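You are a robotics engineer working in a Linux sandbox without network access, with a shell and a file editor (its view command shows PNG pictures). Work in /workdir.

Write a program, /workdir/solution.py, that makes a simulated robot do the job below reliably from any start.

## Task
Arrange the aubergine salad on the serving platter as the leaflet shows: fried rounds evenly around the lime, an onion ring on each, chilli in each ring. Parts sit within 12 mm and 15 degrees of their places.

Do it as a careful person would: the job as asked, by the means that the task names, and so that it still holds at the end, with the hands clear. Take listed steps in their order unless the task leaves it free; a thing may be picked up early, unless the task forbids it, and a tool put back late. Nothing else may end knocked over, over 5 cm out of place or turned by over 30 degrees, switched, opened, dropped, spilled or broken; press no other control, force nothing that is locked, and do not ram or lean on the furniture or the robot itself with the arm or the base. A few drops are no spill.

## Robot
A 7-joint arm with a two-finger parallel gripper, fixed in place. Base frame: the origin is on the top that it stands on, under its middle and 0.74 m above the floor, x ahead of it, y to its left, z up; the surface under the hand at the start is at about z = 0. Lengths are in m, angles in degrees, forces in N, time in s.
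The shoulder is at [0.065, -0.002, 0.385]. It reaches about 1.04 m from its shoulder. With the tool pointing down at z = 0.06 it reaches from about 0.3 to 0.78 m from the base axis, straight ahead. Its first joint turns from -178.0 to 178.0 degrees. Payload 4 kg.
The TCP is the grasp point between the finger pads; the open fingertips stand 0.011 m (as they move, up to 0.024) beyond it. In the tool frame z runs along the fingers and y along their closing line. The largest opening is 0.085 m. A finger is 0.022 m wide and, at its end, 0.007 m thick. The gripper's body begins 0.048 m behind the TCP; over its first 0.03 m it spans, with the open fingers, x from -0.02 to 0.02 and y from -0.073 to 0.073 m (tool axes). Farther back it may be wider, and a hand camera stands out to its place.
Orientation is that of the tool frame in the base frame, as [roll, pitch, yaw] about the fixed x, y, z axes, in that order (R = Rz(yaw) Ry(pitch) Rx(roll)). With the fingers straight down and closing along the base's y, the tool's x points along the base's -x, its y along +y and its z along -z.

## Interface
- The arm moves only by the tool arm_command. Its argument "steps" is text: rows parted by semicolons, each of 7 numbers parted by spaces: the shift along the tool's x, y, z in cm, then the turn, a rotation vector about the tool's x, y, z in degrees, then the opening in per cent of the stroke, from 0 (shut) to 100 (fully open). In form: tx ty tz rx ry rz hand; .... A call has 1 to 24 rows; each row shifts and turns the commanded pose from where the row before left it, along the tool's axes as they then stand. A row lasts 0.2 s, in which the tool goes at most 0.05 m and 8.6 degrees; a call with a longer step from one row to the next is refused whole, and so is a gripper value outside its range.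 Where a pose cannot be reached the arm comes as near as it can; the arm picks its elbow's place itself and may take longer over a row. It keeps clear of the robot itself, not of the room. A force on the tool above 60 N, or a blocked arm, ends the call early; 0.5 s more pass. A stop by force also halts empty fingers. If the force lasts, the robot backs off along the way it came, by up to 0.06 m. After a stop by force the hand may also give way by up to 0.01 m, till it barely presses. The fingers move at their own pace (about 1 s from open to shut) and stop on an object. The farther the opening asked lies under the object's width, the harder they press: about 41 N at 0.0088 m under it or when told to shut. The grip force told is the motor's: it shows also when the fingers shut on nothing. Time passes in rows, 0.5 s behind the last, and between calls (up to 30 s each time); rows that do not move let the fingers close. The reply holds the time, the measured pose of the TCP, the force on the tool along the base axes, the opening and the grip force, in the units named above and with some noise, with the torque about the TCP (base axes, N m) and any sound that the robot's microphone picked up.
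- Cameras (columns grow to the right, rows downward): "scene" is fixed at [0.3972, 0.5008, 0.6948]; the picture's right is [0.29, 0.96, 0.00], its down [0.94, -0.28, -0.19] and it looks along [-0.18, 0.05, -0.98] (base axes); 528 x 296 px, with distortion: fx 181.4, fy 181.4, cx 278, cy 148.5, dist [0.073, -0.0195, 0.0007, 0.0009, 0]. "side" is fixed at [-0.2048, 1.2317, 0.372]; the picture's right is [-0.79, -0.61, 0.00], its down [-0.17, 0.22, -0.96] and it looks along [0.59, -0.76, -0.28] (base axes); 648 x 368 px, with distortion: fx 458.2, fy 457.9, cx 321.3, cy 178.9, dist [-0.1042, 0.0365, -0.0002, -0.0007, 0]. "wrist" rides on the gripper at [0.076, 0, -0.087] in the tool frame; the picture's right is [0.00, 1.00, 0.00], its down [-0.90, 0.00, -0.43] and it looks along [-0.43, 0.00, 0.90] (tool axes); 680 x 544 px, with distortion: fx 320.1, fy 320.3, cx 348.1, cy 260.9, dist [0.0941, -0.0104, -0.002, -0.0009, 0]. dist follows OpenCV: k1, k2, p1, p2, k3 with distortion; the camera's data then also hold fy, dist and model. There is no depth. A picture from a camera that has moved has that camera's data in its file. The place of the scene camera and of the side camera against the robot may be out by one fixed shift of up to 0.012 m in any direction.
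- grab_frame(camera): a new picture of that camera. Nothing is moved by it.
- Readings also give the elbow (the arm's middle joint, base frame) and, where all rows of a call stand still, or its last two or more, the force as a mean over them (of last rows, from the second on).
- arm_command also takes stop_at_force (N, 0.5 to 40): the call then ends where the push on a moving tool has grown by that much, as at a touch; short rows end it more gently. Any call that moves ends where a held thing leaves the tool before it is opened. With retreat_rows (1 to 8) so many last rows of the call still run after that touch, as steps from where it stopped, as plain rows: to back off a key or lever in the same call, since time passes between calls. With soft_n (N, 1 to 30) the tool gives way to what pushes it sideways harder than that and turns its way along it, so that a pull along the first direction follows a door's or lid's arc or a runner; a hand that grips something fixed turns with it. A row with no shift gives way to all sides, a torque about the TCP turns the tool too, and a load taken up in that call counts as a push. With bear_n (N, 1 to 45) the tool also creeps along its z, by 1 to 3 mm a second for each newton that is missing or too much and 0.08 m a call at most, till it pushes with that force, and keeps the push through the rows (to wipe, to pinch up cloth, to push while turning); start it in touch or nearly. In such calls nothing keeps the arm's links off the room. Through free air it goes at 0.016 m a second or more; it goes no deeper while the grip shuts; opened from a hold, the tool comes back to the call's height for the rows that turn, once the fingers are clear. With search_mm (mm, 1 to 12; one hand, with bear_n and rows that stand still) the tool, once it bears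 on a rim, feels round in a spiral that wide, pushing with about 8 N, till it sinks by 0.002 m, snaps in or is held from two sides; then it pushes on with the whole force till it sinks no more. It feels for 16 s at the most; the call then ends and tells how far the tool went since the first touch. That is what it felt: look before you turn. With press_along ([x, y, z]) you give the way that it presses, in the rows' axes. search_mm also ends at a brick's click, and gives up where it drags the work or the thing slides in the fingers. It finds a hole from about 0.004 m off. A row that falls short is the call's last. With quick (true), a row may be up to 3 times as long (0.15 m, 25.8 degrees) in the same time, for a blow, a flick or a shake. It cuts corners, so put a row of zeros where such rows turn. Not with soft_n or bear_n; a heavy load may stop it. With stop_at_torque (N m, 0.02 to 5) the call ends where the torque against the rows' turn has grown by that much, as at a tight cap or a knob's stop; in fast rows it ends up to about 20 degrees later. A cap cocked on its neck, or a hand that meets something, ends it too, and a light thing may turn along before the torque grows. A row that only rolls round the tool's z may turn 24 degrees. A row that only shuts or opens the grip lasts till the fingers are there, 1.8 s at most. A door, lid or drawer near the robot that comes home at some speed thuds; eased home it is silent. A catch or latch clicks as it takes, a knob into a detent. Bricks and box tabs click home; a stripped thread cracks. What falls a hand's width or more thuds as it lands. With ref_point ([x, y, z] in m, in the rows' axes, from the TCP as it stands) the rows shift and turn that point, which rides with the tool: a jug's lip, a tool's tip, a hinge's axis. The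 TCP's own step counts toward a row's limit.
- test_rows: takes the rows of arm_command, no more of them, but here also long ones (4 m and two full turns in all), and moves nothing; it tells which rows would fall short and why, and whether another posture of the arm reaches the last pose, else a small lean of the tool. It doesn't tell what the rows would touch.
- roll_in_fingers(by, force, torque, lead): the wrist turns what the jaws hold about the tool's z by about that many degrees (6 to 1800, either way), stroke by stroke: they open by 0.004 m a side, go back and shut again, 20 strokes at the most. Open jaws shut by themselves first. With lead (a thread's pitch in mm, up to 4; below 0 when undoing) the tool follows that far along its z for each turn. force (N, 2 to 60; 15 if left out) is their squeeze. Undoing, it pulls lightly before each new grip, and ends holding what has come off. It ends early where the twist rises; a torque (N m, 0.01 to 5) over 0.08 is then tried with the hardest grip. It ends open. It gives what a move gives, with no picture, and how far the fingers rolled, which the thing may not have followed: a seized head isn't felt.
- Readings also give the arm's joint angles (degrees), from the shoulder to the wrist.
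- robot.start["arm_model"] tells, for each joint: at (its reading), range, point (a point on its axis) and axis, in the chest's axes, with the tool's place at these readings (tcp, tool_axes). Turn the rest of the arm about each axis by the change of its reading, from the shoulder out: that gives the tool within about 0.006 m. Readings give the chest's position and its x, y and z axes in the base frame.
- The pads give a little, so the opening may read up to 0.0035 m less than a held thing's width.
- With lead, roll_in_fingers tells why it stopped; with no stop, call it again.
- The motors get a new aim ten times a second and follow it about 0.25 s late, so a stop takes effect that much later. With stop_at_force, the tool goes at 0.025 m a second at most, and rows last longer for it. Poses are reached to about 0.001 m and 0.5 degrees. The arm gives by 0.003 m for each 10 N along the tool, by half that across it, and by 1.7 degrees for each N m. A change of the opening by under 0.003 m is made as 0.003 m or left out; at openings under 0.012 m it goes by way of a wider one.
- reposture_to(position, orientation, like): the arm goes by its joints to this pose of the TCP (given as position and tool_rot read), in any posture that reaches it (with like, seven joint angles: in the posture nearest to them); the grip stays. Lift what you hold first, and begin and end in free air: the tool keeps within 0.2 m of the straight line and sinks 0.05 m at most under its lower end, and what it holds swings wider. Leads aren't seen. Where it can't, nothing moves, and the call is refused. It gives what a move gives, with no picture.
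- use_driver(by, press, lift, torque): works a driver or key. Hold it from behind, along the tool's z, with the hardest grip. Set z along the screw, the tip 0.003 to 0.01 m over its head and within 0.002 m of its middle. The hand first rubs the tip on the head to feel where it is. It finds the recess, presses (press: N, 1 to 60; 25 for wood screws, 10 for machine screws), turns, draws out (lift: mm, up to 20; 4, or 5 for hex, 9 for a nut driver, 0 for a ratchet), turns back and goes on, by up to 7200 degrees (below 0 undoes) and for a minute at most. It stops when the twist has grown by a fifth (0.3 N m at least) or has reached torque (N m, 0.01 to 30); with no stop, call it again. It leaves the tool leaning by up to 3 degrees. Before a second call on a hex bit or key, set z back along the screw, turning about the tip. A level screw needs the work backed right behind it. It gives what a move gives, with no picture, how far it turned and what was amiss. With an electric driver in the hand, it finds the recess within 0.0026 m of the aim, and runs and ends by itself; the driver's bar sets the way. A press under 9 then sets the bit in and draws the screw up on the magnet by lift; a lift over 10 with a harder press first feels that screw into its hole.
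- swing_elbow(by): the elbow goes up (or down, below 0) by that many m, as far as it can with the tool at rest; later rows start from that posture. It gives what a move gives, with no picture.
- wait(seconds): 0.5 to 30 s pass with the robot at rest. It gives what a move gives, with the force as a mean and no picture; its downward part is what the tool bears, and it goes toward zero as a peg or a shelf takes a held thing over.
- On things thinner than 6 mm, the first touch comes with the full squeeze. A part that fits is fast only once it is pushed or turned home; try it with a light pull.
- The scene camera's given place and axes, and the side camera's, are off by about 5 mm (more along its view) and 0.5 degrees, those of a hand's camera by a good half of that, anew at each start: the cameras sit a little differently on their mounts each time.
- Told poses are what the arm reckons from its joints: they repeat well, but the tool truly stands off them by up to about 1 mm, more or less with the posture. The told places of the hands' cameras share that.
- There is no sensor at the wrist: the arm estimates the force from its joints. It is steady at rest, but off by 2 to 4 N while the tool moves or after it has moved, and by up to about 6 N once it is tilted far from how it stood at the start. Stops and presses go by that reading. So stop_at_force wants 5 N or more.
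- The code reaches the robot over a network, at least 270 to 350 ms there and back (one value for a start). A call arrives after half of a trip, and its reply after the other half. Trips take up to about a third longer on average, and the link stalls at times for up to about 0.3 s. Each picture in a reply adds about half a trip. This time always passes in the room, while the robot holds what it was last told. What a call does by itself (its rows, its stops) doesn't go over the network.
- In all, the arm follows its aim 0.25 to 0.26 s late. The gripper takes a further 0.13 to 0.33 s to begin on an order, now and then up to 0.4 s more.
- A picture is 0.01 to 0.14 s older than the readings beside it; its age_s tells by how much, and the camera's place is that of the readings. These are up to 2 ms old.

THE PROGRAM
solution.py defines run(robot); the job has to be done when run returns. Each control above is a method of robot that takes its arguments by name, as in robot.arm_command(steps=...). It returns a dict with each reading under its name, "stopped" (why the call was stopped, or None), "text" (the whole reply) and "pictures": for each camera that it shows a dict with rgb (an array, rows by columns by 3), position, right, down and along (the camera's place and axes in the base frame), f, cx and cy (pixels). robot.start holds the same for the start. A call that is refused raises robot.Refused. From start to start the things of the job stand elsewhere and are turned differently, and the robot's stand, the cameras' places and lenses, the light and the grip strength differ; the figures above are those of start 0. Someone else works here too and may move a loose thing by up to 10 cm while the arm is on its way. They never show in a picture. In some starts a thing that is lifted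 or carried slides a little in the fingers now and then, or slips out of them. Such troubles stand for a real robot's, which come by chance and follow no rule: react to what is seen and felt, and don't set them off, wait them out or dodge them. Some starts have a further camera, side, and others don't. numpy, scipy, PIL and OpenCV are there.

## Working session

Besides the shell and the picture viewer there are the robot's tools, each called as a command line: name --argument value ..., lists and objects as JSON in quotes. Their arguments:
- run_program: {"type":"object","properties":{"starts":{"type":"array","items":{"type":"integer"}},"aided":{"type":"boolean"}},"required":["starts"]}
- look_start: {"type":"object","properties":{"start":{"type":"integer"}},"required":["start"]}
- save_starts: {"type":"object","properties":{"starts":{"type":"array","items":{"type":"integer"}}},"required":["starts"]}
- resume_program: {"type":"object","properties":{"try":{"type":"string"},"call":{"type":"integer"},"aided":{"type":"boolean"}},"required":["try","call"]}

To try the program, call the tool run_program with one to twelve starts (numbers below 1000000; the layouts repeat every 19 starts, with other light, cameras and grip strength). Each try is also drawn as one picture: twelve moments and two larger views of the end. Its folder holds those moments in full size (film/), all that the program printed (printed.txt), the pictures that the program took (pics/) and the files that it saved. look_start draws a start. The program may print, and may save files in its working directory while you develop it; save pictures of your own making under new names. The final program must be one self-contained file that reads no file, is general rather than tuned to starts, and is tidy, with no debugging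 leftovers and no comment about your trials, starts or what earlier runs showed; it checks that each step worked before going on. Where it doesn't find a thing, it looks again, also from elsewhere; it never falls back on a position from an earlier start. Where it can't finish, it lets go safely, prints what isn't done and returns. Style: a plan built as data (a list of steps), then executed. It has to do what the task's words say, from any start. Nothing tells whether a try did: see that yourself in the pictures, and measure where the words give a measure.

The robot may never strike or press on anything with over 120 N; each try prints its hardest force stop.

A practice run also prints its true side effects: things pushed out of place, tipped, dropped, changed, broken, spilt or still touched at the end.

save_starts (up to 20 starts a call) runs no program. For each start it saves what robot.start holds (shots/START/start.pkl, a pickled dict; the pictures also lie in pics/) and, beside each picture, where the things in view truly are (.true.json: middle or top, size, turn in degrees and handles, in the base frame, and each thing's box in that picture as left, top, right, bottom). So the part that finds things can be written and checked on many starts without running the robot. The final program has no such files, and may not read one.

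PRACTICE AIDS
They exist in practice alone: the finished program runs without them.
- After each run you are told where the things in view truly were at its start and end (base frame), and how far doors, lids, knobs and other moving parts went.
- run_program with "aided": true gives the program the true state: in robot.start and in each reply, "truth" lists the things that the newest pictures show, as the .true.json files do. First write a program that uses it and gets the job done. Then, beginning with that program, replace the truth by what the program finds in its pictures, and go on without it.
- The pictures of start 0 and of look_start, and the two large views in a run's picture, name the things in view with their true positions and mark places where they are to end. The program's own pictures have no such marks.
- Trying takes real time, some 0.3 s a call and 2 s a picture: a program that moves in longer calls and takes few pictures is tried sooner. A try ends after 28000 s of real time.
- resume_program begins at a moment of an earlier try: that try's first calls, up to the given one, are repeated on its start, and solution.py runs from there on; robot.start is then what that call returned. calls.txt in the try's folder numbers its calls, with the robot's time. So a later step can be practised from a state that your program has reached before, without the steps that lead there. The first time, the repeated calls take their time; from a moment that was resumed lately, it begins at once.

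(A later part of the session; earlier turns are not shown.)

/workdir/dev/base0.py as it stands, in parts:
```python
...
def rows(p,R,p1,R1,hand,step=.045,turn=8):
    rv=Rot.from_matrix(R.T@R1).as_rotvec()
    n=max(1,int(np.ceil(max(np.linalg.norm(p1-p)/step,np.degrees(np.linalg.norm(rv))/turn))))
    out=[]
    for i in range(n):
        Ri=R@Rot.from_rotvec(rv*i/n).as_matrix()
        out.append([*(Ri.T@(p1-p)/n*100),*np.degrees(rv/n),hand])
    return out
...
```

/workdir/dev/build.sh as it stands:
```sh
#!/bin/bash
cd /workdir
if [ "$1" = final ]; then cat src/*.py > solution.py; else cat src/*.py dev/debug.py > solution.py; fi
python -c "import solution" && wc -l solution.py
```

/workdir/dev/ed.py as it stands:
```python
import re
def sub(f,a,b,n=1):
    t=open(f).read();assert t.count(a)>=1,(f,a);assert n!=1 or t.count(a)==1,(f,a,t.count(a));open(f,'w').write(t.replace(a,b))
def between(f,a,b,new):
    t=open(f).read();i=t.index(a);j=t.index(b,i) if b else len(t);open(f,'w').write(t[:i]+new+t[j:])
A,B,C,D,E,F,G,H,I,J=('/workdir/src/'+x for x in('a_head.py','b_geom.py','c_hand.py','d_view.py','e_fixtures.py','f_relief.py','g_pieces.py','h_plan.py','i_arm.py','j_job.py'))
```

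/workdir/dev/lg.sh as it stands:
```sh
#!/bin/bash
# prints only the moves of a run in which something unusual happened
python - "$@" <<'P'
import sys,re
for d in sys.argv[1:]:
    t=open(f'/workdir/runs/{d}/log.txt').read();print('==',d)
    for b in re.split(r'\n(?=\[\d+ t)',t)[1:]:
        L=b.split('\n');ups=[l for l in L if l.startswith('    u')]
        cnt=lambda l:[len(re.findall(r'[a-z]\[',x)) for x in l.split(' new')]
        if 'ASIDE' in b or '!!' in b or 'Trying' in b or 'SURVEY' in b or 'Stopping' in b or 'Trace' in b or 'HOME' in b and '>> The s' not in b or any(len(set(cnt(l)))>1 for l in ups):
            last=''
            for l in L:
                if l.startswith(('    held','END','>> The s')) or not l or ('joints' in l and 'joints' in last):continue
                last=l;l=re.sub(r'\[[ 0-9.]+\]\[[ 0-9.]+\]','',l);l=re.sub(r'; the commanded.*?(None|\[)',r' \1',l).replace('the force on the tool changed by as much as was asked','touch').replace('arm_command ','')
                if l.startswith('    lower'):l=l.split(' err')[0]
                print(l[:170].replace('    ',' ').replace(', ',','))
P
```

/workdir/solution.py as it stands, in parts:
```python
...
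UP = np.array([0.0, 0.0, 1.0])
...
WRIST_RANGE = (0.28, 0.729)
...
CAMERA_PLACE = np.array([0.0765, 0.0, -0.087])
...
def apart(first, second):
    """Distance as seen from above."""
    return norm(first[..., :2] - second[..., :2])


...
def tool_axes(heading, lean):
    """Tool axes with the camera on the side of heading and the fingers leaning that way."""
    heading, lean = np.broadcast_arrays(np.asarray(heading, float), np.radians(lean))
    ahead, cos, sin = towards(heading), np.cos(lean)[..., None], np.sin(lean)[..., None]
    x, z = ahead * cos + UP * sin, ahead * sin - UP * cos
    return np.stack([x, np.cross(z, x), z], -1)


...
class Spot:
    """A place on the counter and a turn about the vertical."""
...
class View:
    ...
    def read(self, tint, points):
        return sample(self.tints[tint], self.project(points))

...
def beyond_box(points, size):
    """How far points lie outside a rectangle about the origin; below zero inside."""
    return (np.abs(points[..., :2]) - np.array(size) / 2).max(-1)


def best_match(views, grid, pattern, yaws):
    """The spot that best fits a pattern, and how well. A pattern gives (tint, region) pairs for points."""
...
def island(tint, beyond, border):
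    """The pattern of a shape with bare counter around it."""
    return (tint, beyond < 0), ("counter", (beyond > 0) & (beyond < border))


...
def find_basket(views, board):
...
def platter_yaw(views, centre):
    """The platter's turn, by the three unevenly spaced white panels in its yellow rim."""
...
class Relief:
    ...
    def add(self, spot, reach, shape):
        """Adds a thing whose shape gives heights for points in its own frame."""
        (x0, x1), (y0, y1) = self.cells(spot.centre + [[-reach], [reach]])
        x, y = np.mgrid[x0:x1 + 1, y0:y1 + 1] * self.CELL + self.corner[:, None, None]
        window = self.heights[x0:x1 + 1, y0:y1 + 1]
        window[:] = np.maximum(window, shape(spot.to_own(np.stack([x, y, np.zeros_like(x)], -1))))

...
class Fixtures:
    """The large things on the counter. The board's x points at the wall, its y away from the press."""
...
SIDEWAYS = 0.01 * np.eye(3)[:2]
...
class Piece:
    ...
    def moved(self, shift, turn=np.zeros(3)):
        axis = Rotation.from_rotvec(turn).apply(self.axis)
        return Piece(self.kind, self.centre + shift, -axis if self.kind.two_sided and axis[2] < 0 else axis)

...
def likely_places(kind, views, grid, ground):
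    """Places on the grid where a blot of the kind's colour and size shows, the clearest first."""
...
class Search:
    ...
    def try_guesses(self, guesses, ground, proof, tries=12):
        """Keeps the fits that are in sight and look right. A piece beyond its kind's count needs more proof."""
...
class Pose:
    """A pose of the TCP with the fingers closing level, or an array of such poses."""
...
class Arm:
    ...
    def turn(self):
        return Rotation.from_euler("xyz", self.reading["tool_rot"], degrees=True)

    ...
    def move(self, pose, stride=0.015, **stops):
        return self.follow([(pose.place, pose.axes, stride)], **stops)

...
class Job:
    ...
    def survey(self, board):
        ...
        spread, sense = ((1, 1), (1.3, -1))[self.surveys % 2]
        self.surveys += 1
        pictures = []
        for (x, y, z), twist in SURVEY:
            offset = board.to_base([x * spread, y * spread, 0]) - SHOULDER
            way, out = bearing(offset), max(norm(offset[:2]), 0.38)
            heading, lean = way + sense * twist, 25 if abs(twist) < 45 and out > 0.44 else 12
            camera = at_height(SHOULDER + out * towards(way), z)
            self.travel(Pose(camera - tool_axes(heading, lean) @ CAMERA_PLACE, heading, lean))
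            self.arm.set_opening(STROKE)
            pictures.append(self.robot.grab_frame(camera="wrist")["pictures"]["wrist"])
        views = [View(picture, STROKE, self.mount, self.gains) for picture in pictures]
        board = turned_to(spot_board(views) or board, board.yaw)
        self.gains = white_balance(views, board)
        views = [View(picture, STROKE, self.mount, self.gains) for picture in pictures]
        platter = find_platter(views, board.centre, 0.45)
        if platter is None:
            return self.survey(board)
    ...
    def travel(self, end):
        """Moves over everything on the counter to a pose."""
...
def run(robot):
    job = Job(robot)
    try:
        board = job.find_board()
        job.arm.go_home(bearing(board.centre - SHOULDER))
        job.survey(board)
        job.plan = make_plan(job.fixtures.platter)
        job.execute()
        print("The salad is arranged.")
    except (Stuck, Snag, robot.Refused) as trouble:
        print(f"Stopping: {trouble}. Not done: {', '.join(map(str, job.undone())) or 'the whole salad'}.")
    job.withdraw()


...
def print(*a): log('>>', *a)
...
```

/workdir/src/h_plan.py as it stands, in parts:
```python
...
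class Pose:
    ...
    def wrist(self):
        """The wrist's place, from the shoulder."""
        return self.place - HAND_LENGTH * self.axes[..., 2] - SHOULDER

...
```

run_program --starts '[48,49,50,51,52,53,54,55,56,57]'

```text
start 48: the program ran to its end; ended at 797 s after 344 calls; force stops 0; side effects: none; picture: runs/024_start48/film.png
truly, at the start (base frame, m): serving platter middle [0.851, 0.366, 0.011], turned -131.0 degrees; lime half middle [0.635, 0.02, 0.023], turned -45.0 degrees; fried aubergine round middle [0.706, 0.249, 0.019], turned -87.0 degrees; red onion ring middle [0.358, 0.183, 0.009], turned 48.0 degrees; green chilli piece middle [0.559, 0.07, 0.019], turned -41.0 degrees; fried aubergine round middle [0.658, 0.171, 0.019], turned 44.0 degrees; red onion ring middle [0.523, 0.115, 0.017], turned 97.0 degrees; green chilli piece middle [0.665, 0.103, 0.019], turned 179.0 degrees; fried aubergine round middle [0.57, 0.251, 0.019], turned -158.0 degrees; red onion ring middle [0.708, 0.125, 0.017], turned -64.0 degrees; green chilli piece middle [0.805, 0.151, 0.019], turned 139.0 degrees; fried aubergine round middle [0.689, -0.049, 0.007], turned -172.0 degrees; red onion ring middle [0.558, 0.467, 0.005], turned 179.0 degrees; green chilli piece middle [0.449, 0.089, 0.007], turned -99.0 degrees; fried aubergine round middle [0.64, 0.412, 0.007], turned -107.0 degrees; red onion ring middle [0.708, 0.036, 0.014], turned -138.0 degrees
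truly, at the end (base frame, m): serving platter middle [0.851, 0.366, 0.011], turned -131.0 degrees; lime half middle [0.852, 0.367, 0.017], turned 37.0 degrees; fried aubergine round middle [0.839, 0.422, 0.013], turned -50.0 degrees; red onion ring middle [0.797, 0.372, 0.026], turned 55.0 degrees; green chilli piece middle [0.83, 0.316, 0.027], turned -21.0 degrees; fried aubergine round middle [0.796, 0.371, 0.013], turned 36.0 degrees; red onion ring middle [0.84, 0.422, 0.026], turned 120.0 degrees; green chilli piece middle [0.901, 0.396, 0.027], turned -160.0 degrees; fried aubergine round middle [0.899, 0.395, 0.013], turned -160.0 degrees; red onion ring middle [0.895, 0.328, 0.026], turned -51.0 degrees; green chilli piece middle [0.895, 0.329, 0.027], turned 149.0 degrees; fried aubergine round middle [0.831, 0.314, 0.013], turned -125.0 degrees; red onion ring middle [0.9, 0.396, 0.026], turned 162.0 degrees; green chilli piece middle [0.796, 0.373, 0.027], turned -70.0 degrees; fried aubergine round middle [0.895, 0.328, 0.013], turned -143.0 degrees; red onion ring middle [0.83, 0.314, 0.026], turned -80.0 degrees
stopped in row 6: the held thing left the tool; the commanded pose is now the measured one. >> The salad is arranged. END robot time 796.5 cpu 133 pics 111

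start 49: the program ran to its end; ended at 801 s after 348 calls; force stops 0; side effects: none; picture: runs/024_start49/film.png
truly, at the start (base frame, m): serving platter middle [0.839, 0.481, 0.011], turned -67.0 degrees; lime half middle [0.634, 0.053, 0.023], turned 47.0 degrees; fried aubergine round middle [0.438, 0.203, 0.007], turned 78.0 degrees; red onion ring middle [0.472, 0.117, 0.009], turned -50.0 degrees; green chilli piece middle [0.809, -0.017, 0.007], turned 142.0 degrees; fried aubergine round middle [0.711, 0.294, 0.019], turned 26.0 degrees; red onion ring middle [0.752, 0.147, 0.017], turned -131.0 degrees; green chilli piece middle [0.492, 0.176, 0.007], turned -115.0 degrees; fried aubergine round middle [0.504, 0.305, 0.007], turned -108.0 degrees; red onion ring middle [0.724, -0.015, 0.005], turned -176.0 degrees; green chilli piece middle [0.588, 0.39, 0.007], turned -46.0 degrees; fried aubergine round middle [0.744, 0.228, 0.019], turned -138.0 degrees; red onion ring middle [0.539, 0.2, 0.017], turned 79.0 degrees; green chilli piece middle [0.631, 0.145, 0.019], turned 107.0 degrees; fried aubergine round middle [0.615, 0.297, 0.019], turned -121.0 degrees; red onion ring middle [0.605, 0.183, 0.017], turned -51.0 degrees
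truly, at the end (base frame, m): serving platter middle [0.839, 0.481, 0.011], turned -67.0 degrees; lime half middle [0.839, 0.481, 0.017], turned 173.0 degrees; fried aubergine round middle [0.809, 0.433, 0.013], turned 59.0 degrees; red onion ring middle [0.81, 0.432, 0.026], turned -26.0 degrees; fried aubergine round middle [0.891, 0.502, 0.013], turned 33.0 degrees; red onion ring middle [0.892, 0.502, 0.026], turned -112.0 degrees; fried aubergine round middle [0.784, 0.493, 0.013], turned -129.0 degrees; red onion ring middle [0.784, 0.494, 0.026], turned -148.0 degrees; green chilli piece middle [0.878, 0.437, 0.027], turned -49.0 degrees; fried aubergine round middle [0.879, 0.434, 0.013], turned -148.0 degrees; red onion ring middle [0.88, 0.434, 0.026], turned 80.0 degrees; green chilli piece middle [0.834, 0.54, 0.027], turned 129.0 degrees; fried aubergine round middle [0.835, 0.539, 0.013], turned -93.0 degrees; red onion ring middle [0.836, 0.538, 0.026], turned -26.0 degrees; green chilli piece middle [0.892, 0.502, 0.027], turned -147.0 degrees; cane mat middle [0.445, 0.113, 0.008], turned -45.0 degrees
>> The salad is arranged. END robot time 801.3 cpu 139 pics 112

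start 50: the program ran to its end; ended at 719 s after 324 calls; force stops 0; side effects: none; picture: runs/024_start50/film.png
truly, at the start (base frame, m): serving platter middle [0.808, 0.365, 0.011], turned 137.0 degrees; lime half middle [0.6, -0.015, 0.023], turned -45.0 degrees; fried aubergine round middle [0.591, 0.273, 0.019], turned -45.0 degrees; red onion ring middle [0.456, 0.063, 0.012], turned 27.0 degrees; green chilli piece middle [0.554, 0.07, 0.019], turned 59.0 degrees; fried aubergine round middle [0.641, 0.224, 0.019], turned 26.0 degrees; red onion ring middle [0.643, 0.048, 0.017], turned 157.0 degrees; green chilli piece middle [0.515, 0.118, 0.019], turned 90.0 degrees; fried aubergine round middle [0.731, 0.132, 0.019], turned -22.0 degrees; red onion ring middle [0.619, 0.142, 0.017], turned -160.0 degrees; green chilli piece middle [0.563, 0.106, 0.019], turned -20.0 degrees; fried aubergine round middle [0.716, -0.036, 0.007], turned 153.0 degrees; red onion ring middle [0.395, 0.352, 0.005], turned -90.0 degrees; green chilli piece middle [0.509, 0.342, 0.007], turned -76.0 degrees; fried aubergine round middle [0.544, 0.226, 0.019], turned -121.0 degrees; red onion ring middle [0.576, 0.383, 0.005], turned -177.0 degrees
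truly, at the end (base frame, m): serving platter middle [0.808, 0.365, 0.011], turned 137.0 degrees; lime half middle [0.809, 0.368, 0.017], turned 4.0 degrees; fried aubergine round middle [0.758, 0.39, 0.013], turned -74.0 degrees; red onion ring middle [0.771, 0.325, 0.026], turned 6.0 degrees; green chilli piece middle [0.865, 0.379, 0.027], turned 73.0 degrees; fried aubergine round middle [0.835, 0.316, 0.013], turned -4.0 degrees; red onion ring middle [0.835, 0.316, 0.026], turned 172.0 degrees; green chilli piece middle [0.757, 0.394, 0.027], turned 88.0 degrees; fried aubergine round middle [0.864, 0.376, 0.013], turned -8.0 degrees; red onion ring middle [0.865, 0.376, 0.026], turned -151.0 degrees; green chilli piece middle [0.816, 0.426, 0.027], turned -13.0 degrees; fried aubergine round middle [0.817, 0.422, 0.013], turned -165.0 degrees; red onion ring middle [0.758, 0.391, 0.026], turned -109.0 degrees; green chilli piece middle [0.835, 0.318, 0.027], turned -79.0 degrees; fried aubergine round middle [0.77, 0.325, 0.013], turned -112.0 degrees; red onion ring middle [0.817, 0.423, 0.026], turned 174.0 degrees
>> The salad is arranged. END robot time 719.1 cpu 117 pics 104

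start 51: the program ran to its end; ended at 789 s after 338 calls; force stops 0; side effects: none; picture: runs/024_start51/film.png
truly, at the start (base frame, m): serving platter middle [0.803, 0.334, 0.011], turned 133.0 degrees; lime half middle [0.6, -0.015, 0.023], turned -45.0 degrees; fried aubergine round middle [0.502, 0.3, 0.007], turned 141.0 degrees; red onion ring middle [0.334, 0.158, 0.005], turned 179.0 degrees; green chilli piece middle [0.524, 0.053, 0.019], turned 165.0 degrees; fried aubergine round middle [0.673, 0.077, 0.019], turned -123.0 degrees; red onion ring middle [0.607, 0.107, 0.017], turned -3.0 degrees; green chilli piece middle [0.527, 0.154, 0.019], turned 141.0 degrees; fried aubergine round middle [0.69, 0.174, 0.019], turned 97.0 degrees; red onion ring middle [0.718, -0.112, 0.005], turned -106.0 degrees; green chilli piece middle [0.424, 0.246, 0.007], turned 73.0 degrees; fried aubergine round middle [0.74, 0.125, 0.019], turned 168.0 degrees; red onion ring middle [0.392, 0.305, 0.005], turned -32.0 degrees; green chilli piece middle [0.583, 0.162, 0.019], turned 17.0 degrees; fried aubergine round middle [0.544, 0.226, 0.019], turned -121.0 degrees; red onion ring middle [0.491, 0.1, 0.017], turned 165.0 degrees
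truly, at the end (base frame, m): serving platter middle [0.803, 0.334, 0.011], turned 133.0 degrees; lime half middle [0.804, 0.335, 0.017], turned 0.0 degrees; fried aubergine round middle [0.762, 0.298, 0.013], turned -180.0 degrees; red onion ring middle [0.763, 0.297, 0.026], turned 169.0 degrees; green chilli piece middle [0.754, 0.365, 0.027], turned -176.0 degrees; fried aubergine round middle [0.827, 0.283, 0.013], turned -150.0 degrees; red onion ring middle [0.815, 0.388, 0.026], turned 14.0 degrees; green chilli piece middle [0.815, 0.392, 0.027], turned 146.0 degrees; fried aubergine round middle [0.815, 0.389, 0.013], turned 118.0 degrees; red onion ring middle [0.861, 0.341, 0.026], turned -75.0 degrees; green chilli piece middle [0.761, 0.299, 0.027], turned 52.0 degrees; fried aubergine round middle [0.86, 0.341, 0.013], turned -180.0 degrees; red onion ring middle [0.828, 0.282, 0.026], turned -62.0 degrees; green chilli piece middle [0.861, 0.343, 0.027], turned 23.0 degrees; fried aubergine round middle [0.756, 0.362, 0.013], turned -146.0 degrees; red onion ring middle [0.756, 0.362, 0.026], turned 177.0 degrees
the piece isn't where it was. >> The salad is arranged. END robot time 788.9 cpu 126 pics 110

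start 52: the program ran to its end; ended at 769 s after 341 calls; force stops 0; side effects: none; picture: runs/024_start52/film.png
truly, at the start (base frame, m): serving platter middle [0.795, 0.435, 0.011], turned -49.0 degrees; lime half middle [0.571, 0.066, 0.023], turned -46.0 degrees; fried aubergine round middle [0.443, 0.326, 0.007], turned 16.0 degrees; red onion ring middle [0.513, 0.181, 0.017], turned -154.0 degrees; green chilli piece middle [0.613, 0.185, 0.019], turned 109.0 degrees; fried aubergine round middle [0.62, 0.295, 0.019], turned 148.0 degrees; red onion ring middle [0.669, 0.165, 0.017], turned 109.0 degrees; green chilli piece middle [0.6, 0.154, 0.019], turned 179.0 degrees; fried aubergine round middle [0.69, 0.245, 0.019], turned 97.0 degrees; red onion ring middle [0.557, 0.226, 0.017], turned -127.0 degrees; green chilli piece middle [0.501, 0.259, 0.019], turned -55.0 degrees; fried aubergine round middle [0.75, 0.177, 0.019], turned -51.0 degrees; red onion ring middle [0.354, 0.305, 0.005], turned 108.0 degrees; green chilli piece middle [0.629, -0.024, 0.007], turned -30.0 degrees; fried aubergine round middle [0.554, 0.381, 0.014], turned -86.0 degrees; red onion ring middle [0.686, 0.073, 0.012], turned -111.0 degrees
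truly, at the end (base frame, m): serving platter middle [0.795, 0.435, 0.011], turned -49.0 degrees; lime half middle [0.795, 0.436, 0.017], turned 58.0 degrees; fried aubergine round middle [0.782, 0.383, 0.013], turned 16.0 degrees; red onion ring middle [0.783, 0.382, 0.026], turned -150.0 degrees; green chilli piece middle [0.783, 0.382, 0.027], turned 118.0 degrees; fried aubergine round middle [0.838, 0.473, 0.013], turned 155.0 degrees; red onion ring middle [0.774, 0.49, 0.026], turned 140.0 degrees; green chilli piece middle [0.838, 0.474, 0.027], turned 176.0 degrees; fried aubergine round middle [0.773, 0.489, 0.013], turned 142.0 degrees; red onion ring middle [0.844, 0.406, 0.026], turned -122.0 degrees; green chilli piece middle [0.774, 0.491, 0.027], turned -47.0 degrees; fried aubergine round middle [0.843, 0.406, 0.013], turned -58.0 degrees; red onion ring middle [0.739, 0.431, 0.026], turned 96.0 degrees; green chilli piece middle [0.74, 0.43, 0.027], turned 3.0 degrees; fried aubergine round middle [0.738, 0.431, 0.013], turned 149.0 degrees; red onion ring middle [0.839, 0.473, 0.026], turned -32.0 degrees
the piece isn't where it was. >> The salad is arranged. END robot time 768.7 cpu 136 pics 110

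start 53: the program ran to its end; ended at 748 s after 326 calls; force stops 0; side effects: none; picture: runs/024_start53/film.png
truly, at the start (base frame, m): serving platter middle [0.733, 0.361, 0.011], turned -130.0 degrees; lime half middle [0.662, -0.051, 0.011], turned 91.0 degrees; fried aubergine round middle [0.234, 0.15, 0.007], turned 176.0 degrees; red onion ring middle [0.696, 0.138, 0.017], turned -98.0 degrees; green chilli piece middle [0.739, 0.097, 0.019], turned -43.0 degrees; fried aubergine round middle [0.452, 0.258, 0.007], turned 49.0 degrees; red onion ring middle [0.56, 0.246, 0.017], turned 128.0 degrees; green chilli piece middle [0.588, -0.034, 0.019], turned 113.0 degrees; fried aubergine round middle [0.591, -0.126, 0.007], turned -170.0 degrees; red onion ring middle [0.553, 0.045, 0.017], turned -51.0 degrees; green chilli piece middle [0.436, 0.048, 0.019], turned -64.0 degrees; fried aubergine round middle [0.505, 0.308, 0.007], turned -41.0 degrees; red onion ring middle [0.348, 0.153, 0.005], turned -1.0 degrees; green chilli piece middle [0.557, -0.067, 0.019], turned -152.0 degrees; fried aubergine round middle [0.479, 0.174, 0.019], turned -105.0 degrees; red onion ring middle [0.643, 0.029, 0.017], turned -95.0 degrees
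truly, at the end (base frame, m): serving platter middle [0.733, 0.361, 0.011], turned -130.0 degrees; lime half middle [0.734, 0.362, 0.017], turned 144.0 degrees; fried aubergine round middle [0.678, 0.366, 0.013], turned 117.0 degrees; red onion ring middle [0.783, 0.391, 0.026], turned -79.0 degrees; green chilli piece middle [0.72, 0.419, 0.027], turned -15.0 degrees; fried aubergine round middle [0.72, 0.418, 0.013], turned 76.0 degrees; red onion ring middle [0.721, 0.418, 0.026], turned 136.0 degrees; green chilli piece middle [0.781, 0.394, 0.027], turned -177.0 degrees; fried aubergine round middle [0.778, 0.325, 0.013], turned -152.0 degrees; red onion ring middle [0.714, 0.31, 0.026], turned -22.0 degrees; green chilli piece middle [0.68, 0.367, 0.027], turned -42.0 degrees; fried aubergine round middle [0.782, 0.392, 0.013], turned -48.0 degrees; red onion ring middle [0.679, 0.367, 0.026], turned -2.0 degrees; green chilli piece middle [0.781, 0.326, 0.027], turned -72.0 degrees; fried aubergine round middle [0.712, 0.309, 0.013], turned -81.0 degrees; red onion ring middle [0.779, 0.325, 0.026], turned -75.0 degrees
>> The salad is arranged. END robot time 747.4 cpu 129 pics 105

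start 54: the program ran to its end; ended at 761 s after 339 calls; force stops 0; side effects: none; picture: runs/024_start54/film.png
truly, at the start (base frame, m): serving platter middle [0.794, 0.418, 0.011], turned 134.0 degrees; lime half middle [0.6, 0.055, 0.023], turned -45.0 degrees; fried aubergine round middle [0.521, 0.397, 0.007], turned -103.0 degrees; red onion ring middle [0.612, 0.133, 0.017], turned 128.0 degrees; green chilli piece middle [0.352, 0.354, 0.007], turned 6.0 degrees; fried aubergine round middle [0.637, 0.206, 0.019], turned -76.0 degrees; red onion ring middle [0.446, 0.176, 0.017], turned 156.0 degrees; green chilli piece middle [0.564, 0.149, 0.019], turned -101.0 degrees; fried aubergine round middle [0.453, 0.302, 0.007], turned 33.0 degrees; red onion ring middle [0.709, 0.251, 0.017], turned -94.0 degrees; green chilli piece middle [0.594, 0.341, 0.019], turned 23.0 degrees; fried aubergine round middle [0.604, 0.278, 0.019], turned -122.0 degrees; red onion ring middle [0.522, 0.248, 0.017], turned -134.0 degrees; green chilli piece middle [0.334, 0.19, 0.011], turned -161.0 degrees; fried aubergine round middle [0.65, 0.008, 0.007], turned 154.0 degrees; red onion ring middle [0.424, 0.375, 0.005], turned 99.0 degrees
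truly, at the end (base frame, m): serving platter middle [0.794, 0.418, 0.011], turned 134.0 degrees; lime half middle [0.795, 0.42, 0.017], turned 11.0 degrees; fried aubergine round middle [0.851, 0.425, 0.013], turned -116.0 degrees; red onion ring middle [0.82, 0.367, 0.026], turned 139.0 degrees; green chilli piece middle [0.746, 0.449, 0.027], turned -4.0 degrees; fried aubergine round middle [0.805, 0.475, 0.013], turned -54.0 degrees; red onion ring middle [0.754, 0.379, 0.026], turned 162.0 degrees; green chilli piece middle [0.821, 0.366, 0.027], turned -84.0 degrees; fried aubergine round middle [0.753, 0.38, 0.013], turned 95.0 degrees; red onion ring middle [0.853, 0.424, 0.026], turned -86.0 degrees; green chilli piece middle [0.852, 0.425, 0.027], turned 26.0 degrees; fried aubergine round middle [0.819, 0.367, 0.013], turned -162.0 degrees; red onion ring middle [0.806, 0.475, 0.026], turned -129.0 degrees; green chilli piece middle [0.755, 0.378, 0.027], turned -59.0 degrees; fried aubergine round middle [0.746, 0.446, 0.013], turned 161.0 degrees; red onion ring middle [0.747, 0.446, 0.026], turned 86.0 degrees
the piece isn't where it was. >> The salad is arranged. END robot time 761.0 cpu 128 pics 110

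start 55: the program ran to its end; ended at 789 s after 352 calls; force stops 0; side effects: none; picture: runs/024_start55/film.png
truly, at the start (base frame, m): serving platter middle [0.665, 0.184, 0.011], turned -135.0 degrees; lime half middle [0.458, -0.157, 0.023], turned -45.0 degrees; fried aubergine round middle [0.391, 0.057, 0.019], turned 64.0 degrees; red onion ring middle [0.333, -0.022, 0.017], turned -93.0 degrees; green chilli piece middle [0.509, -0.31, 0.007], turned -108.0 degrees; fried aubergine round middle [0.535, 0.048, 0.019], turned -135.0 degrees; red onion ring middle [0.593, -0.272, 0.005], turned 14.0 degrees; green chilli piece middle [0.446, 0.036, 0.019], turned -57.0 degrees; fried aubergine round middle [0.344, 0.159, 0.007], turned -49.0 degrees; red onion ring middle [0.573, -0.037, 0.017], turned 69.0 degrees; green chilli piece middle [0.306, -0.08, 0.007], turned -132.0 degrees; fried aubergine round middle [0.545, -0.15, 0.013], turned -164.0 degrees; red onion ring middle [0.255, 0.187, 0.005], turned -44.0 degrees; green chilli piece middle [0.314, -0.11, 0.007], turned 82.0 degrees; fried aubergine round middle [0.474, 0.231, 0.007], turned -145.0 degrees; red onion ring middle [0.417, -0.039, 0.017], turned 91.0 degrees
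truly, at the end (base frame, m): serving platter middle [0.665, 0.184, 0.011], turned -135.0 degrees; lime half middle [0.666, 0.185, 0.017], turned -8.0 degrees; fried aubergine round middle [0.655, 0.24, 0.013], turned 148.0 degrees; red onion ring middle [0.64, 0.134, 0.026], turned -76.0 degrees; green chilli piece middle [0.706, 0.144, 0.027], turned -57.0 degrees; fried aubergine round middle [0.718, 0.211, 0.013], turned -115.0 degrees; red onion ring middle [0.656, 0.24, 0.026], turned 60.0 degrees; green chilli piece middle [0.659, 0.238, 0.027], turned -45.0 degrees; fried aubergine round middle [0.639, 0.135, 0.013], turned -36.0 degrees; red onion ring middle [0.719, 0.21, 0.026], turned 89.0 degrees; green chilli piece middle [0.64, 0.136, 0.027], turned -153.0 degrees; fried aubergine round middle [0.61, 0.194, 0.013], turned -134.0 degrees; red onion ring middle [0.611, 0.194, 0.026], turned -68.0 degrees; green chilli piece middle [0.611, 0.196, 0.027], turned 64.0 degrees; fried aubergine round middle [0.707, 0.14, 0.013], turned 150.0 degrees; red onion ring middle [0.708, 0.141, 0.026], turned 112.0 degrees
>> The salad is arranged. END robot time 788.9 cpu 127 pics 113

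start 56: the program ran to its end; ended at 775 s after 339 calls; force stops 0; side effects: none; picture: runs/024_start56/film.png
truly, at the start (base frame, m): serving platter middle [0.804, 0.403, 0.011], turned -48.0 degrees; lime half middle [0.568, 0.073, 0.023], turned -59.0 degrees; fried aubergine round middle [0.369, 0.192, 0.007], turned 78.0 degrees; red onion ring middle [0.633, 0.178, 0.017], turned -9.0 degrees; green chilli piece middle [0.737, 0.002, 0.007], turned -95.0 degrees; fried aubergine round middle [0.522, 0.386, 0.007], turned -54.0 degrees; red onion ring middle [0.454, 0.433, 0.005], turned 57.0 degrees; green chilli piece middle [0.596, 0.374, 0.019], turned 38.0 degrees; fried aubergine round middle [0.759, 0.19, 0.019], turned 22.0 degrees; red onion ring middle [0.633, 0.307, 0.017], turned -1.0 degrees; green chilli piece middle [0.456, 0.089, 0.007], turned -155.0 degrees; fried aubergine round middle [0.64, 0.023, 0.014], turned 107.0 degrees; red onion ring middle [0.461, 0.252, 0.017], turned 50.0 degrees; green chilli piece middle [0.587, 0.52, 0.007], turned 65.0 degrees; fried aubergine round middle [0.501, 0.155, 0.019], turned -33.0 degrees; red onion ring middle [0.574, 0.253, 0.017], turned -77.0 degrees
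truly, at the end (base frame, m): serving platter middle [0.804, 0.403, 0.011], turned -48.0 degrees; lime half middle [0.806, 0.403, 0.017], turned -39.0 degrees; fried aubergine round middle [0.749, 0.398, 0.013], turned 27.0 degrees; red onion ring middle [0.854, 0.374, 0.026], turned -6.0 degrees; fried aubergine round middle [0.782, 0.455, 0.013], turned -6.0 degrees; red onion ring middle [0.782, 0.455, 0.026], turned 40.0 degrees; green chilli piece middle [0.782, 0.457, 0.027], turned 26.0 degrees; fried aubergine round middle [0.848, 0.441, 0.013], turned 37.0 degrees; red onion ring middle [0.849, 0.441, 0.026], turned -6.0 degrees; green chilli piece middle [0.748, 0.399, 0.027], turned -99.0 degrees; fried aubergine round middle [0.853, 0.374, 0.013], turned 154.0 degrees; red onion ring middle [0.749, 0.399, 0.026], turned 48.0 degrees; green chilli piece middle [0.848, 0.442, 0.027], turned 52.0 degrees; fried aubergine round middle [0.793, 0.348, 0.013], turned 2.0 degrees; red onion ring middle [0.793, 0.348, 0.026], turned -81.0 degrees; green chilli piece middle [0.793, 0.349, 0.027], turned -37.0 degrees
the piece isn't where it was. >> The salad is arranged. END robot time 774.7 cpu 130 pics 110

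start 57: the program ran to its end; ended at 760 s after 338 calls; force stops 0; side effects: none; picture: runs/024_start57/film.png
truly, at the start (base frame, m): serving platter middle [0.27, 0.749, 0.011], turned -85.0 degrees; lime half middle [0.481, 0.43, 0.011], turned -180.0 degrees; fried aubergine round middle [0.118, 0.574, 0.013], turned -178.0 degrees; red onion ring middle [0.388, 0.365, 0.017], turned 69.0 degrees; green chilli piece middle [0.086, 0.507, 0.007], turned -174.0 degrees; fried aubergine round middle [0.239, 0.473, 0.019], turned 36.0 degrees; red onion ring middle [0.315, 0.495, 0.017], turned 0.0 degrees; green chilli piece middle [0.259, 0.359, 0.019], turned 126.0 degrees; fried aubergine round middle [0.19, 0.556, 0.019], turned -24.0 degrees; red onion ring middle [0.385, 0.495, 0.017], turned 0.0 degrees; green chilli piece middle [0.242, 0.414, 0.019], turned -77.0 degrees; fried aubergine round middle [0.162, 0.481, 0.019], turned -71.0 degrees; red onion ring middle [0.321, 0.344, 0.017], turned 154.0 degrees; green chilli piece middle [0.108, 0.38, 0.007], turned -104.0 degrees; fried aubergine round middle [0.11, 0.299, 0.007], turned -178.0 degrees; red onion ring middle [0.306, 0.428, 0.017], turned 105.0 degrees
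truly, at the end (base frame, m): serving platter middle [0.27, 0.749, 0.011], turned -85.0 degrees; lime half middle [0.269, 0.749, 0.017], turned 170.0 degrees; fried aubergine round middle [0.227, 0.714, 0.013], turned -143.0 degrees; red onion ring middle [0.292, 0.696, 0.026], turned 104.0 degrees; green chilli piece middle [0.283, 0.806, 0.027], turned -179.0 degrees; fried aubergine round middle [0.328, 0.754, 0.013], turned 16.0 degrees; red onion ring middle [0.328, 0.754, 0.026], turned 7.0 degrees; green chilli piece middle [0.219, 0.784, 0.027], turned 115.0 degrees; fried aubergine round middle [0.283, 0.806, 0.013], turned -27.0 degrees; red onion ring middle [0.284, 0.806, 0.026], turned 17.0 degrees; green chilli piece middle [0.326, 0.755, 0.027], turned -73.0 degrees; fried aubergine round middle [0.222, 0.78, 0.013], turned -39.0 degrees; red onion ring middle [0.229, 0.714, 0.026], turned 159.0 degrees; green chilli piece middle [0.291, 0.698, 0.027], turned -80.0 degrees; fried aubergine round middle [0.291, 0.696, 0.013], turned 172.0 degrees; red onion ring middle [0.222, 0.781, 0.026], turned 122.0 degrees
the piece isn't where it was. >> The salad is arranged. END robot time 759.9 cpu 126 pics 110
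```

```bash
cd /workdir; cat > dev/ends.py <<'P'
import sys,glob,json,cv2,numpy as np
ims=[]
for d in sorted(glob.glob(f'/workdir/runs/{sys.argv[1]}_*')):
    f=sorted(glob.glob(d+'/pics/*wrist.png'),key=lambda f:int(f.split('/')[-1].split('_')[0]))[-1]
    im=cv2.resize(cv2.imread(f)[60:330,213:483],(260,260),interpolation=cv2.INTER_AREA);cv2.putText(im,d.split('_')[-1],(3,14),0,.5,(255,0,0),2);ims.append(im)
while len(ims)%5: ims.append(ims[0]*0)
cv2.imwrite('/workdir/out/a.png',np.vstack([np.hstack(ims[i:i+5]) for i in range(0,len(ims),5)]))
P
ls runs/024_start49/pics | tail -3; python dev/ends.py '02[34]'; dev/lg.sh 024_start48 024_start49 024_start55 024_start53| cut -c1-150; grep -h "held grip" runs/02[34]*/log.txt | awk '{k=int($3/8); n[k]++; if($5>m[k])m[k]=$5; s[k]+=$5} END{for(k in n)print k*8,n[k],s[k]/n[k],m[k]}'
```

```text
391_wrist.png
393_wrist.json
393_wrist.png
== 024_start48
[171 t392] onion ring at 234 degrees: onion[145,-37,16]t34 direct cost 2.6 lean 5 tw -50 z 38.4
 lower lean 5 tw -50 z 38.4
 !! 181 stopped in row 6: the held thing left the tool None [0.3,0.3,-0.9]
>> Trying again: stopped in row 6: the held thing left the tool; the commanded pose is now the measured one.
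 u18 [59,60] gone new onion[148,53,15]t29
== 024_start49
[132 t301] onion ring at 90 degrees: onion[99,23,17]t0 direct cost 5.7 lean 50 tw 0 z 37.5
 u13 [44,45] gone new chilli[57,-6,19]t0
 lower lean 50 tw 0 z 37.5
 lower lean 55 tw -0 z 47.7
 u14 [48,49] gone onion[-54,373,29]t5 new onion[-53,374,26]t0
[151 t342] onion ring at 162 degrees: onion[-31,-56,17]t0 direct cost 3.7 lean 45 tw -16 z 38.4
 u15 [50,51] gone chilli[-38,6,19]t0 new
 lower lean 45 tw -16 z 38.4
 lower lean 45 tw -0 z 48.3
== 024_start55
[18 t39] lime half in the middle: lime[106,-99,23]t0 direct cost 1.9 lean 0 tw 0 z 43.2
 HOME [-66,46,-71,114,42,51,43]
 u1 [8,9] gone fried[164,-32,8]t0 new fried[162,-33,14]t14
 lower lean 0 tw 0 z 43.2
 lower lean 0 tw -0 z 37.4
[305 t679] chilli piece at 306 degrees: chilli[-29,-168,7]t90 ASIDE cost 11.8 lean -35 tw 22 z 28.9
 lower lean -35 tw 18 z 28.9
 lower lean 35 tw -0 z 40.9
 u32 [103,104] gone chilli[70,80,24]t4 new chilli[68,77,19]t0
== 024_start53
8 329 9.92644 16.9
32 370 10.1741 17.1
40 301 8.30066 14.5
```

View /workdir/out/a.png

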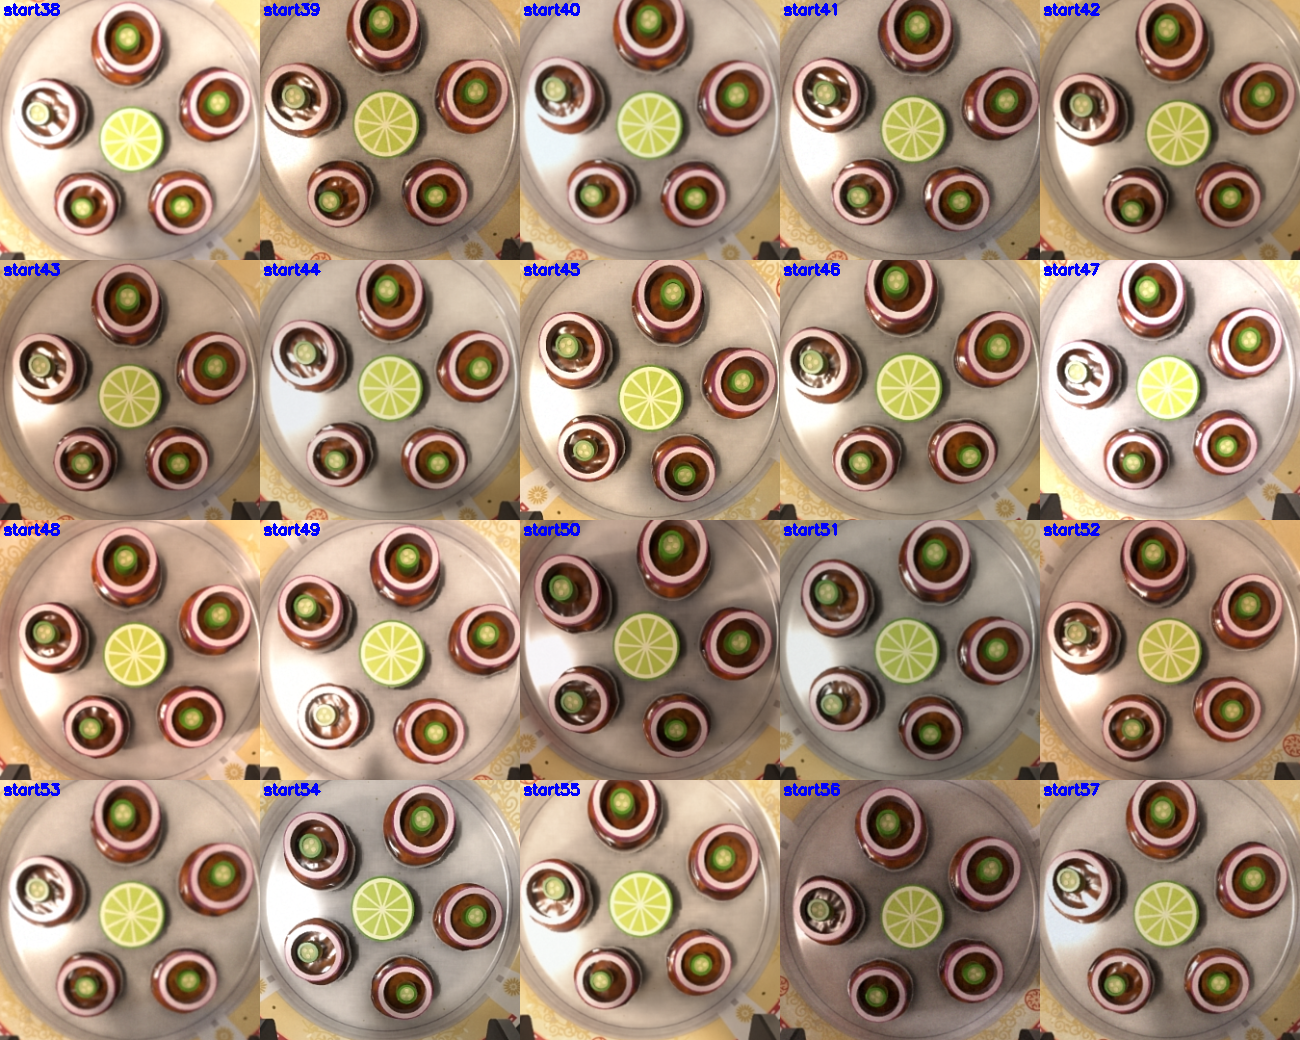

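```bash
cd /workdir && dev/build.sh final && python - <<'P'
import ast,re,collections
src=open('solution.py').read();tree=ast.parse(src)
loads=collections.Counter()
for n in ast.walk(tree):
    if isinstance(n,ast.Name) and isinstance(n.ctx,ast.Load):loads[n.id]+=1
    if isinstance(n,ast.Attribute) and isinstance(n.ctx,ast.Load):loads[n.attr]+=1
defs=set()
for n in ast.walk(tree):
    if isinstance(n,(ast.FunctionDef,ast.ClassDef)):defs.add(n.name)
    if isinstance(n,ast.Name) and isinstance(n.ctx,ast.Store):defs.add(n.id)
    if isinstance(n,ast.Attribute) and isinstance(n.ctx,ast.Store):defs.add(n.attr)
    if isinstance(n,(ast.Import,ast.ImportFrom)):defs|={a.asname or a.name for a in n.names}
print('unused',[d for d in defs if not loads[d] and not d.startswith('_')])
for f in ast.walk(tree):
    if isinstance(f,ast.FunctionDef):
        used={n.id for n in ast.walk(f) if isinstance(n,ast.Name) and isinstance(n.ctx,ast.Load)}
        st={n.id for n in ast.walk(f) if isinstance(n,ast.Name) and isinstance(n.ctx,ast.Store)}|{a.arg for a in f.args.args}
        if st-used-{'_','self'}:print(f.name,st-used)
for t in ('light','red','glare','fried','onion','green','crimson','teal','wood','yellow','pale','counter'):
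    if src.count(f'"{t}"')<2:print('tint',t)
for i,l in enumerate(src.split('\n'),1):
    if len(l)>120:print(i,len(l),l)
print(re.findall(r'.*(?:open\(|pickle|truth|start \d|debug).*',src))
P
```

```text
1720 solution.py
unused []
400 123     board, score = best_match(views, grid, lambda p: island("wood", beyond_box(p, (0.272, 0.272)), 0.028), range(0, 90, 3))
744 129         return (np.minimum(drawn, seen) @ self.weight).sum() / ((np.maximum(drawn, seen) @ self.weight).sum() + 0.02 * self.area)
830 123         return best_posed(lambda x: (lower.moved(x[:2] @ SIDEWAYS), upper.moved(x[2:4] @ SIDEWAYS, x[4] * UP)), 5, patches)
890 123             self.try_guesses([Piece(kind, place) for place in likely_places(kind, self.views, grid, ground)], ground, 0.45)
977 121         return sum(np.exp(-(self.unlike(other) / 25) ** 2) * (apart(self.place, other.place) < 0.02) for other in others)
998 123         reached = (span > WRIST_RANGE[0]) & (span < WRIST_RANGE[1]) & (out > 0.24) & (bend < 110) & (abs(self.twist) < 140)
1267 125                 rows.append([*100 * turn.inv().apply(next_place - place), *(turn.inv() * next_turn).as_rotvec(degrees=True)])
1310 126         """Rises, draws in and takes the home posture. If need be it straightens the wrist, which then unwinds on the spot."""
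1462 127         self.fixtures = Fixtures(board, Spot(platter, platter_yaw(views, platter)), press, find_basket(views, board), leaflets)
1543 128         piece = next((seen for seen in self.pieces if seen.kind is move.piece.kind and apart(seen.centre, place) < 0.006), None)
1612 121         gaps = {piece: min(apart(piece.centre, other.centre) - piece.kind.radius - other.kind.radius for other in wanted)
['                poor = [piece for piece in self.doubtful if piece.kind is kind and self.is_open(piece)]', '    def is_open(self, guess):']
```

```bash
cd /workdir && python - <<'P'
exec(open('dev/ed.py').read())
sub(E,'''    board, score = best_match(views, grid, lambda p: island("wood", beyond_box(p, (0.272, 0.272)), 0.028), range(0, 90, 3))''',
'''    board, score = best_match(views, grid, lambda p: island("wood", beyond_box(p, (0.272, 0.272)), 0.028),
                              range(0, 90, 3))''')
sub(G,'''        return (np.minimum(drawn, seen) @ self.weight).sum() / ((np.maximum(drawn, seen) @ self.weight).sum() + 0.02 * self.area)''',
'''        both, either = np.minimum(drawn, seen) @ self.weight, np.maximum(drawn, seen) @ self.weight
        return both.sum() / (either.sum() + 0.02 * self.area)''')
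sub(G,'''upper.moved(x[2:4] @ SIDEWAYS, x[4] * UP)), 5, patches)''','''upper.moved(x[2:4] @ SIDEWAYS, x[4] * UP)),
                          5, patches)''')
sub(G,'''            self.try_guesses([Piece(kind, place) for place in likely_places(kind, self.views, grid, ground)], ground, 0.45)
''','''            places = likely_places(kind, self.views, grid, ground)
            self.try_guesses([Piece(kind, place) for place in places], ground, 0.45)
''')
sub(H,'''(apart(self.place, other.place) < 0.02) for other in others)''','''(apart(self.place, other.place) < 0.02)
                   for other in others)''')
sub(H,'''        reached = (span > WRIST_RANGE[0]) & (span < WRIST_RANGE[1]) & (out > 0.24) & (bend < 110) & (abs(self.twist) < 140)''',
'''        reached = ((span > WRIST_RANGE[0]) & (span < WRIST_RANGE[1]) & (out > 0.24)
                   & (bend < 110) & (abs(self.twist) < 140))''')
sub(I,'''                rows.append([*100 * turn.inv().apply(next_place - place), *(turn.inv() * next_turn).as_rotvec(degrees=True)])''',
'''                shift_cm = 100 * turn.inv().apply(next_place - place)
                rows.append([*shift_cm, *(turn.inv() * next_turn).as_rotvec(degrees=True)])''')
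sub(I,'''"""Rises, draws in and takes the home posture. If need be it straightens the wrist, which then unwinds on the spot."""''',
'''"""Rises, draws in and takes the home posture. If need be it straightens the wrist to unwind on the spot."""''')
sub(J,'''        self.fixtures = Fixtures(board, Spot(platter, platter_yaw(views, platter)), press, find_basket(views, board), leaflets)''',
'''        platter = Spot(platter, platter_yaw(views, platter))
        self.fixtures = Fixtures(board, platter, press, find_basket(views, board), leaflets)''')
sub(J,'''        piece = next((seen for seen in self.pieces if seen.kind is move.piece.kind and apart(seen.centre, place) < 0.006), None)''',
'''        piece = next((seen for seen in self.pieces
                      if seen.kind is move.piece.kind and apart(seen.centre, place) < 0.006), None)''')
sub(J,'''- other.kind.radius for other in wanted)
                for piece in self.pieces}''','''- other.kind.radius
                           for other in wanted) for piece in self.pieces}''')
sub(J,'''            self.travel(Pose(camera - tool_axes(heading, lean) @ CAMERA_PLACE, heading, lean))
''','''            with suppress(Snag):
                self.travel(Pose(camera - tool_axes(heading, lean) @ CAMERA_PLACE, heading, lean))
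''')
sub(J,'except (Stuck, Snag, robot.Refused) as trouble:','except (Stuck, Snag, robot.Refused, ValueError) as trouble:')
P
dev/build.sh final; awk 'length>120' solution.py; grep -n "#" solution.py | cut -c1-130; rm -rf runs/007_* runs/009_* runs/02[012]_*
```

```text
1730 solution.py
26:    outline: tuple          # (radius, height) pairs
27:    flank: tuple            # the heights between which the fingers bear on it
28:    depths: tuple           # how far the fingertips may reach below the flank's middle
29:    topples: float          # it falls upright if let go with less tilt than this
30:    squeeze: float          # how far under its width the fingers shut at first
31:    face: float = 0.0       # radius of its pale cut face
32:    hole: float = 0.0       # radius of its hole
34:    hidden_by: tuple = ()   # the tints of what may hide it
63:# The leaflet: where the rounds go, in the platter's own frame, and what is laid on what.
68:# The things on the counter. Profiles are radii and heights; a band or a rim is a radius and a height.
88:# The robot. Blocks of the hand have two ends, each (x0, x1, y0, y1, z) in the tool's frame.
107:# The survey: places of the camera in the board's frame, each with a twist of the hand.
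115:# ---------------------------------------------------------------- geometry
196:# ---------------------------------------------------------------- the hand's shape
245:# ---------------------------------------------------------------- pictures
357:# ---------------------------------------------------------------- finding the large things
552:# ---------------------------------------------------------------- the lie of the land
634:# ---------------------------------------------------------------- finding the pieces
941:# ---------------------------------------------------------------- choosing poses for the hand
1015:    MARGINS = ((0.006, 0.0), (0.003, 0.7), (0.0015, 2.5))   # sideways margins, and the cost of having no more
1210:# ---------------------------------------------------------------- moving the arm
1327:# ---------------------------------------------------------------- the job
1365:    # ---- what is known
1415:    # ---- looking
1511:    # ---- handling
1605:    # ---- working through the plan
1696:    # ---- ending
```

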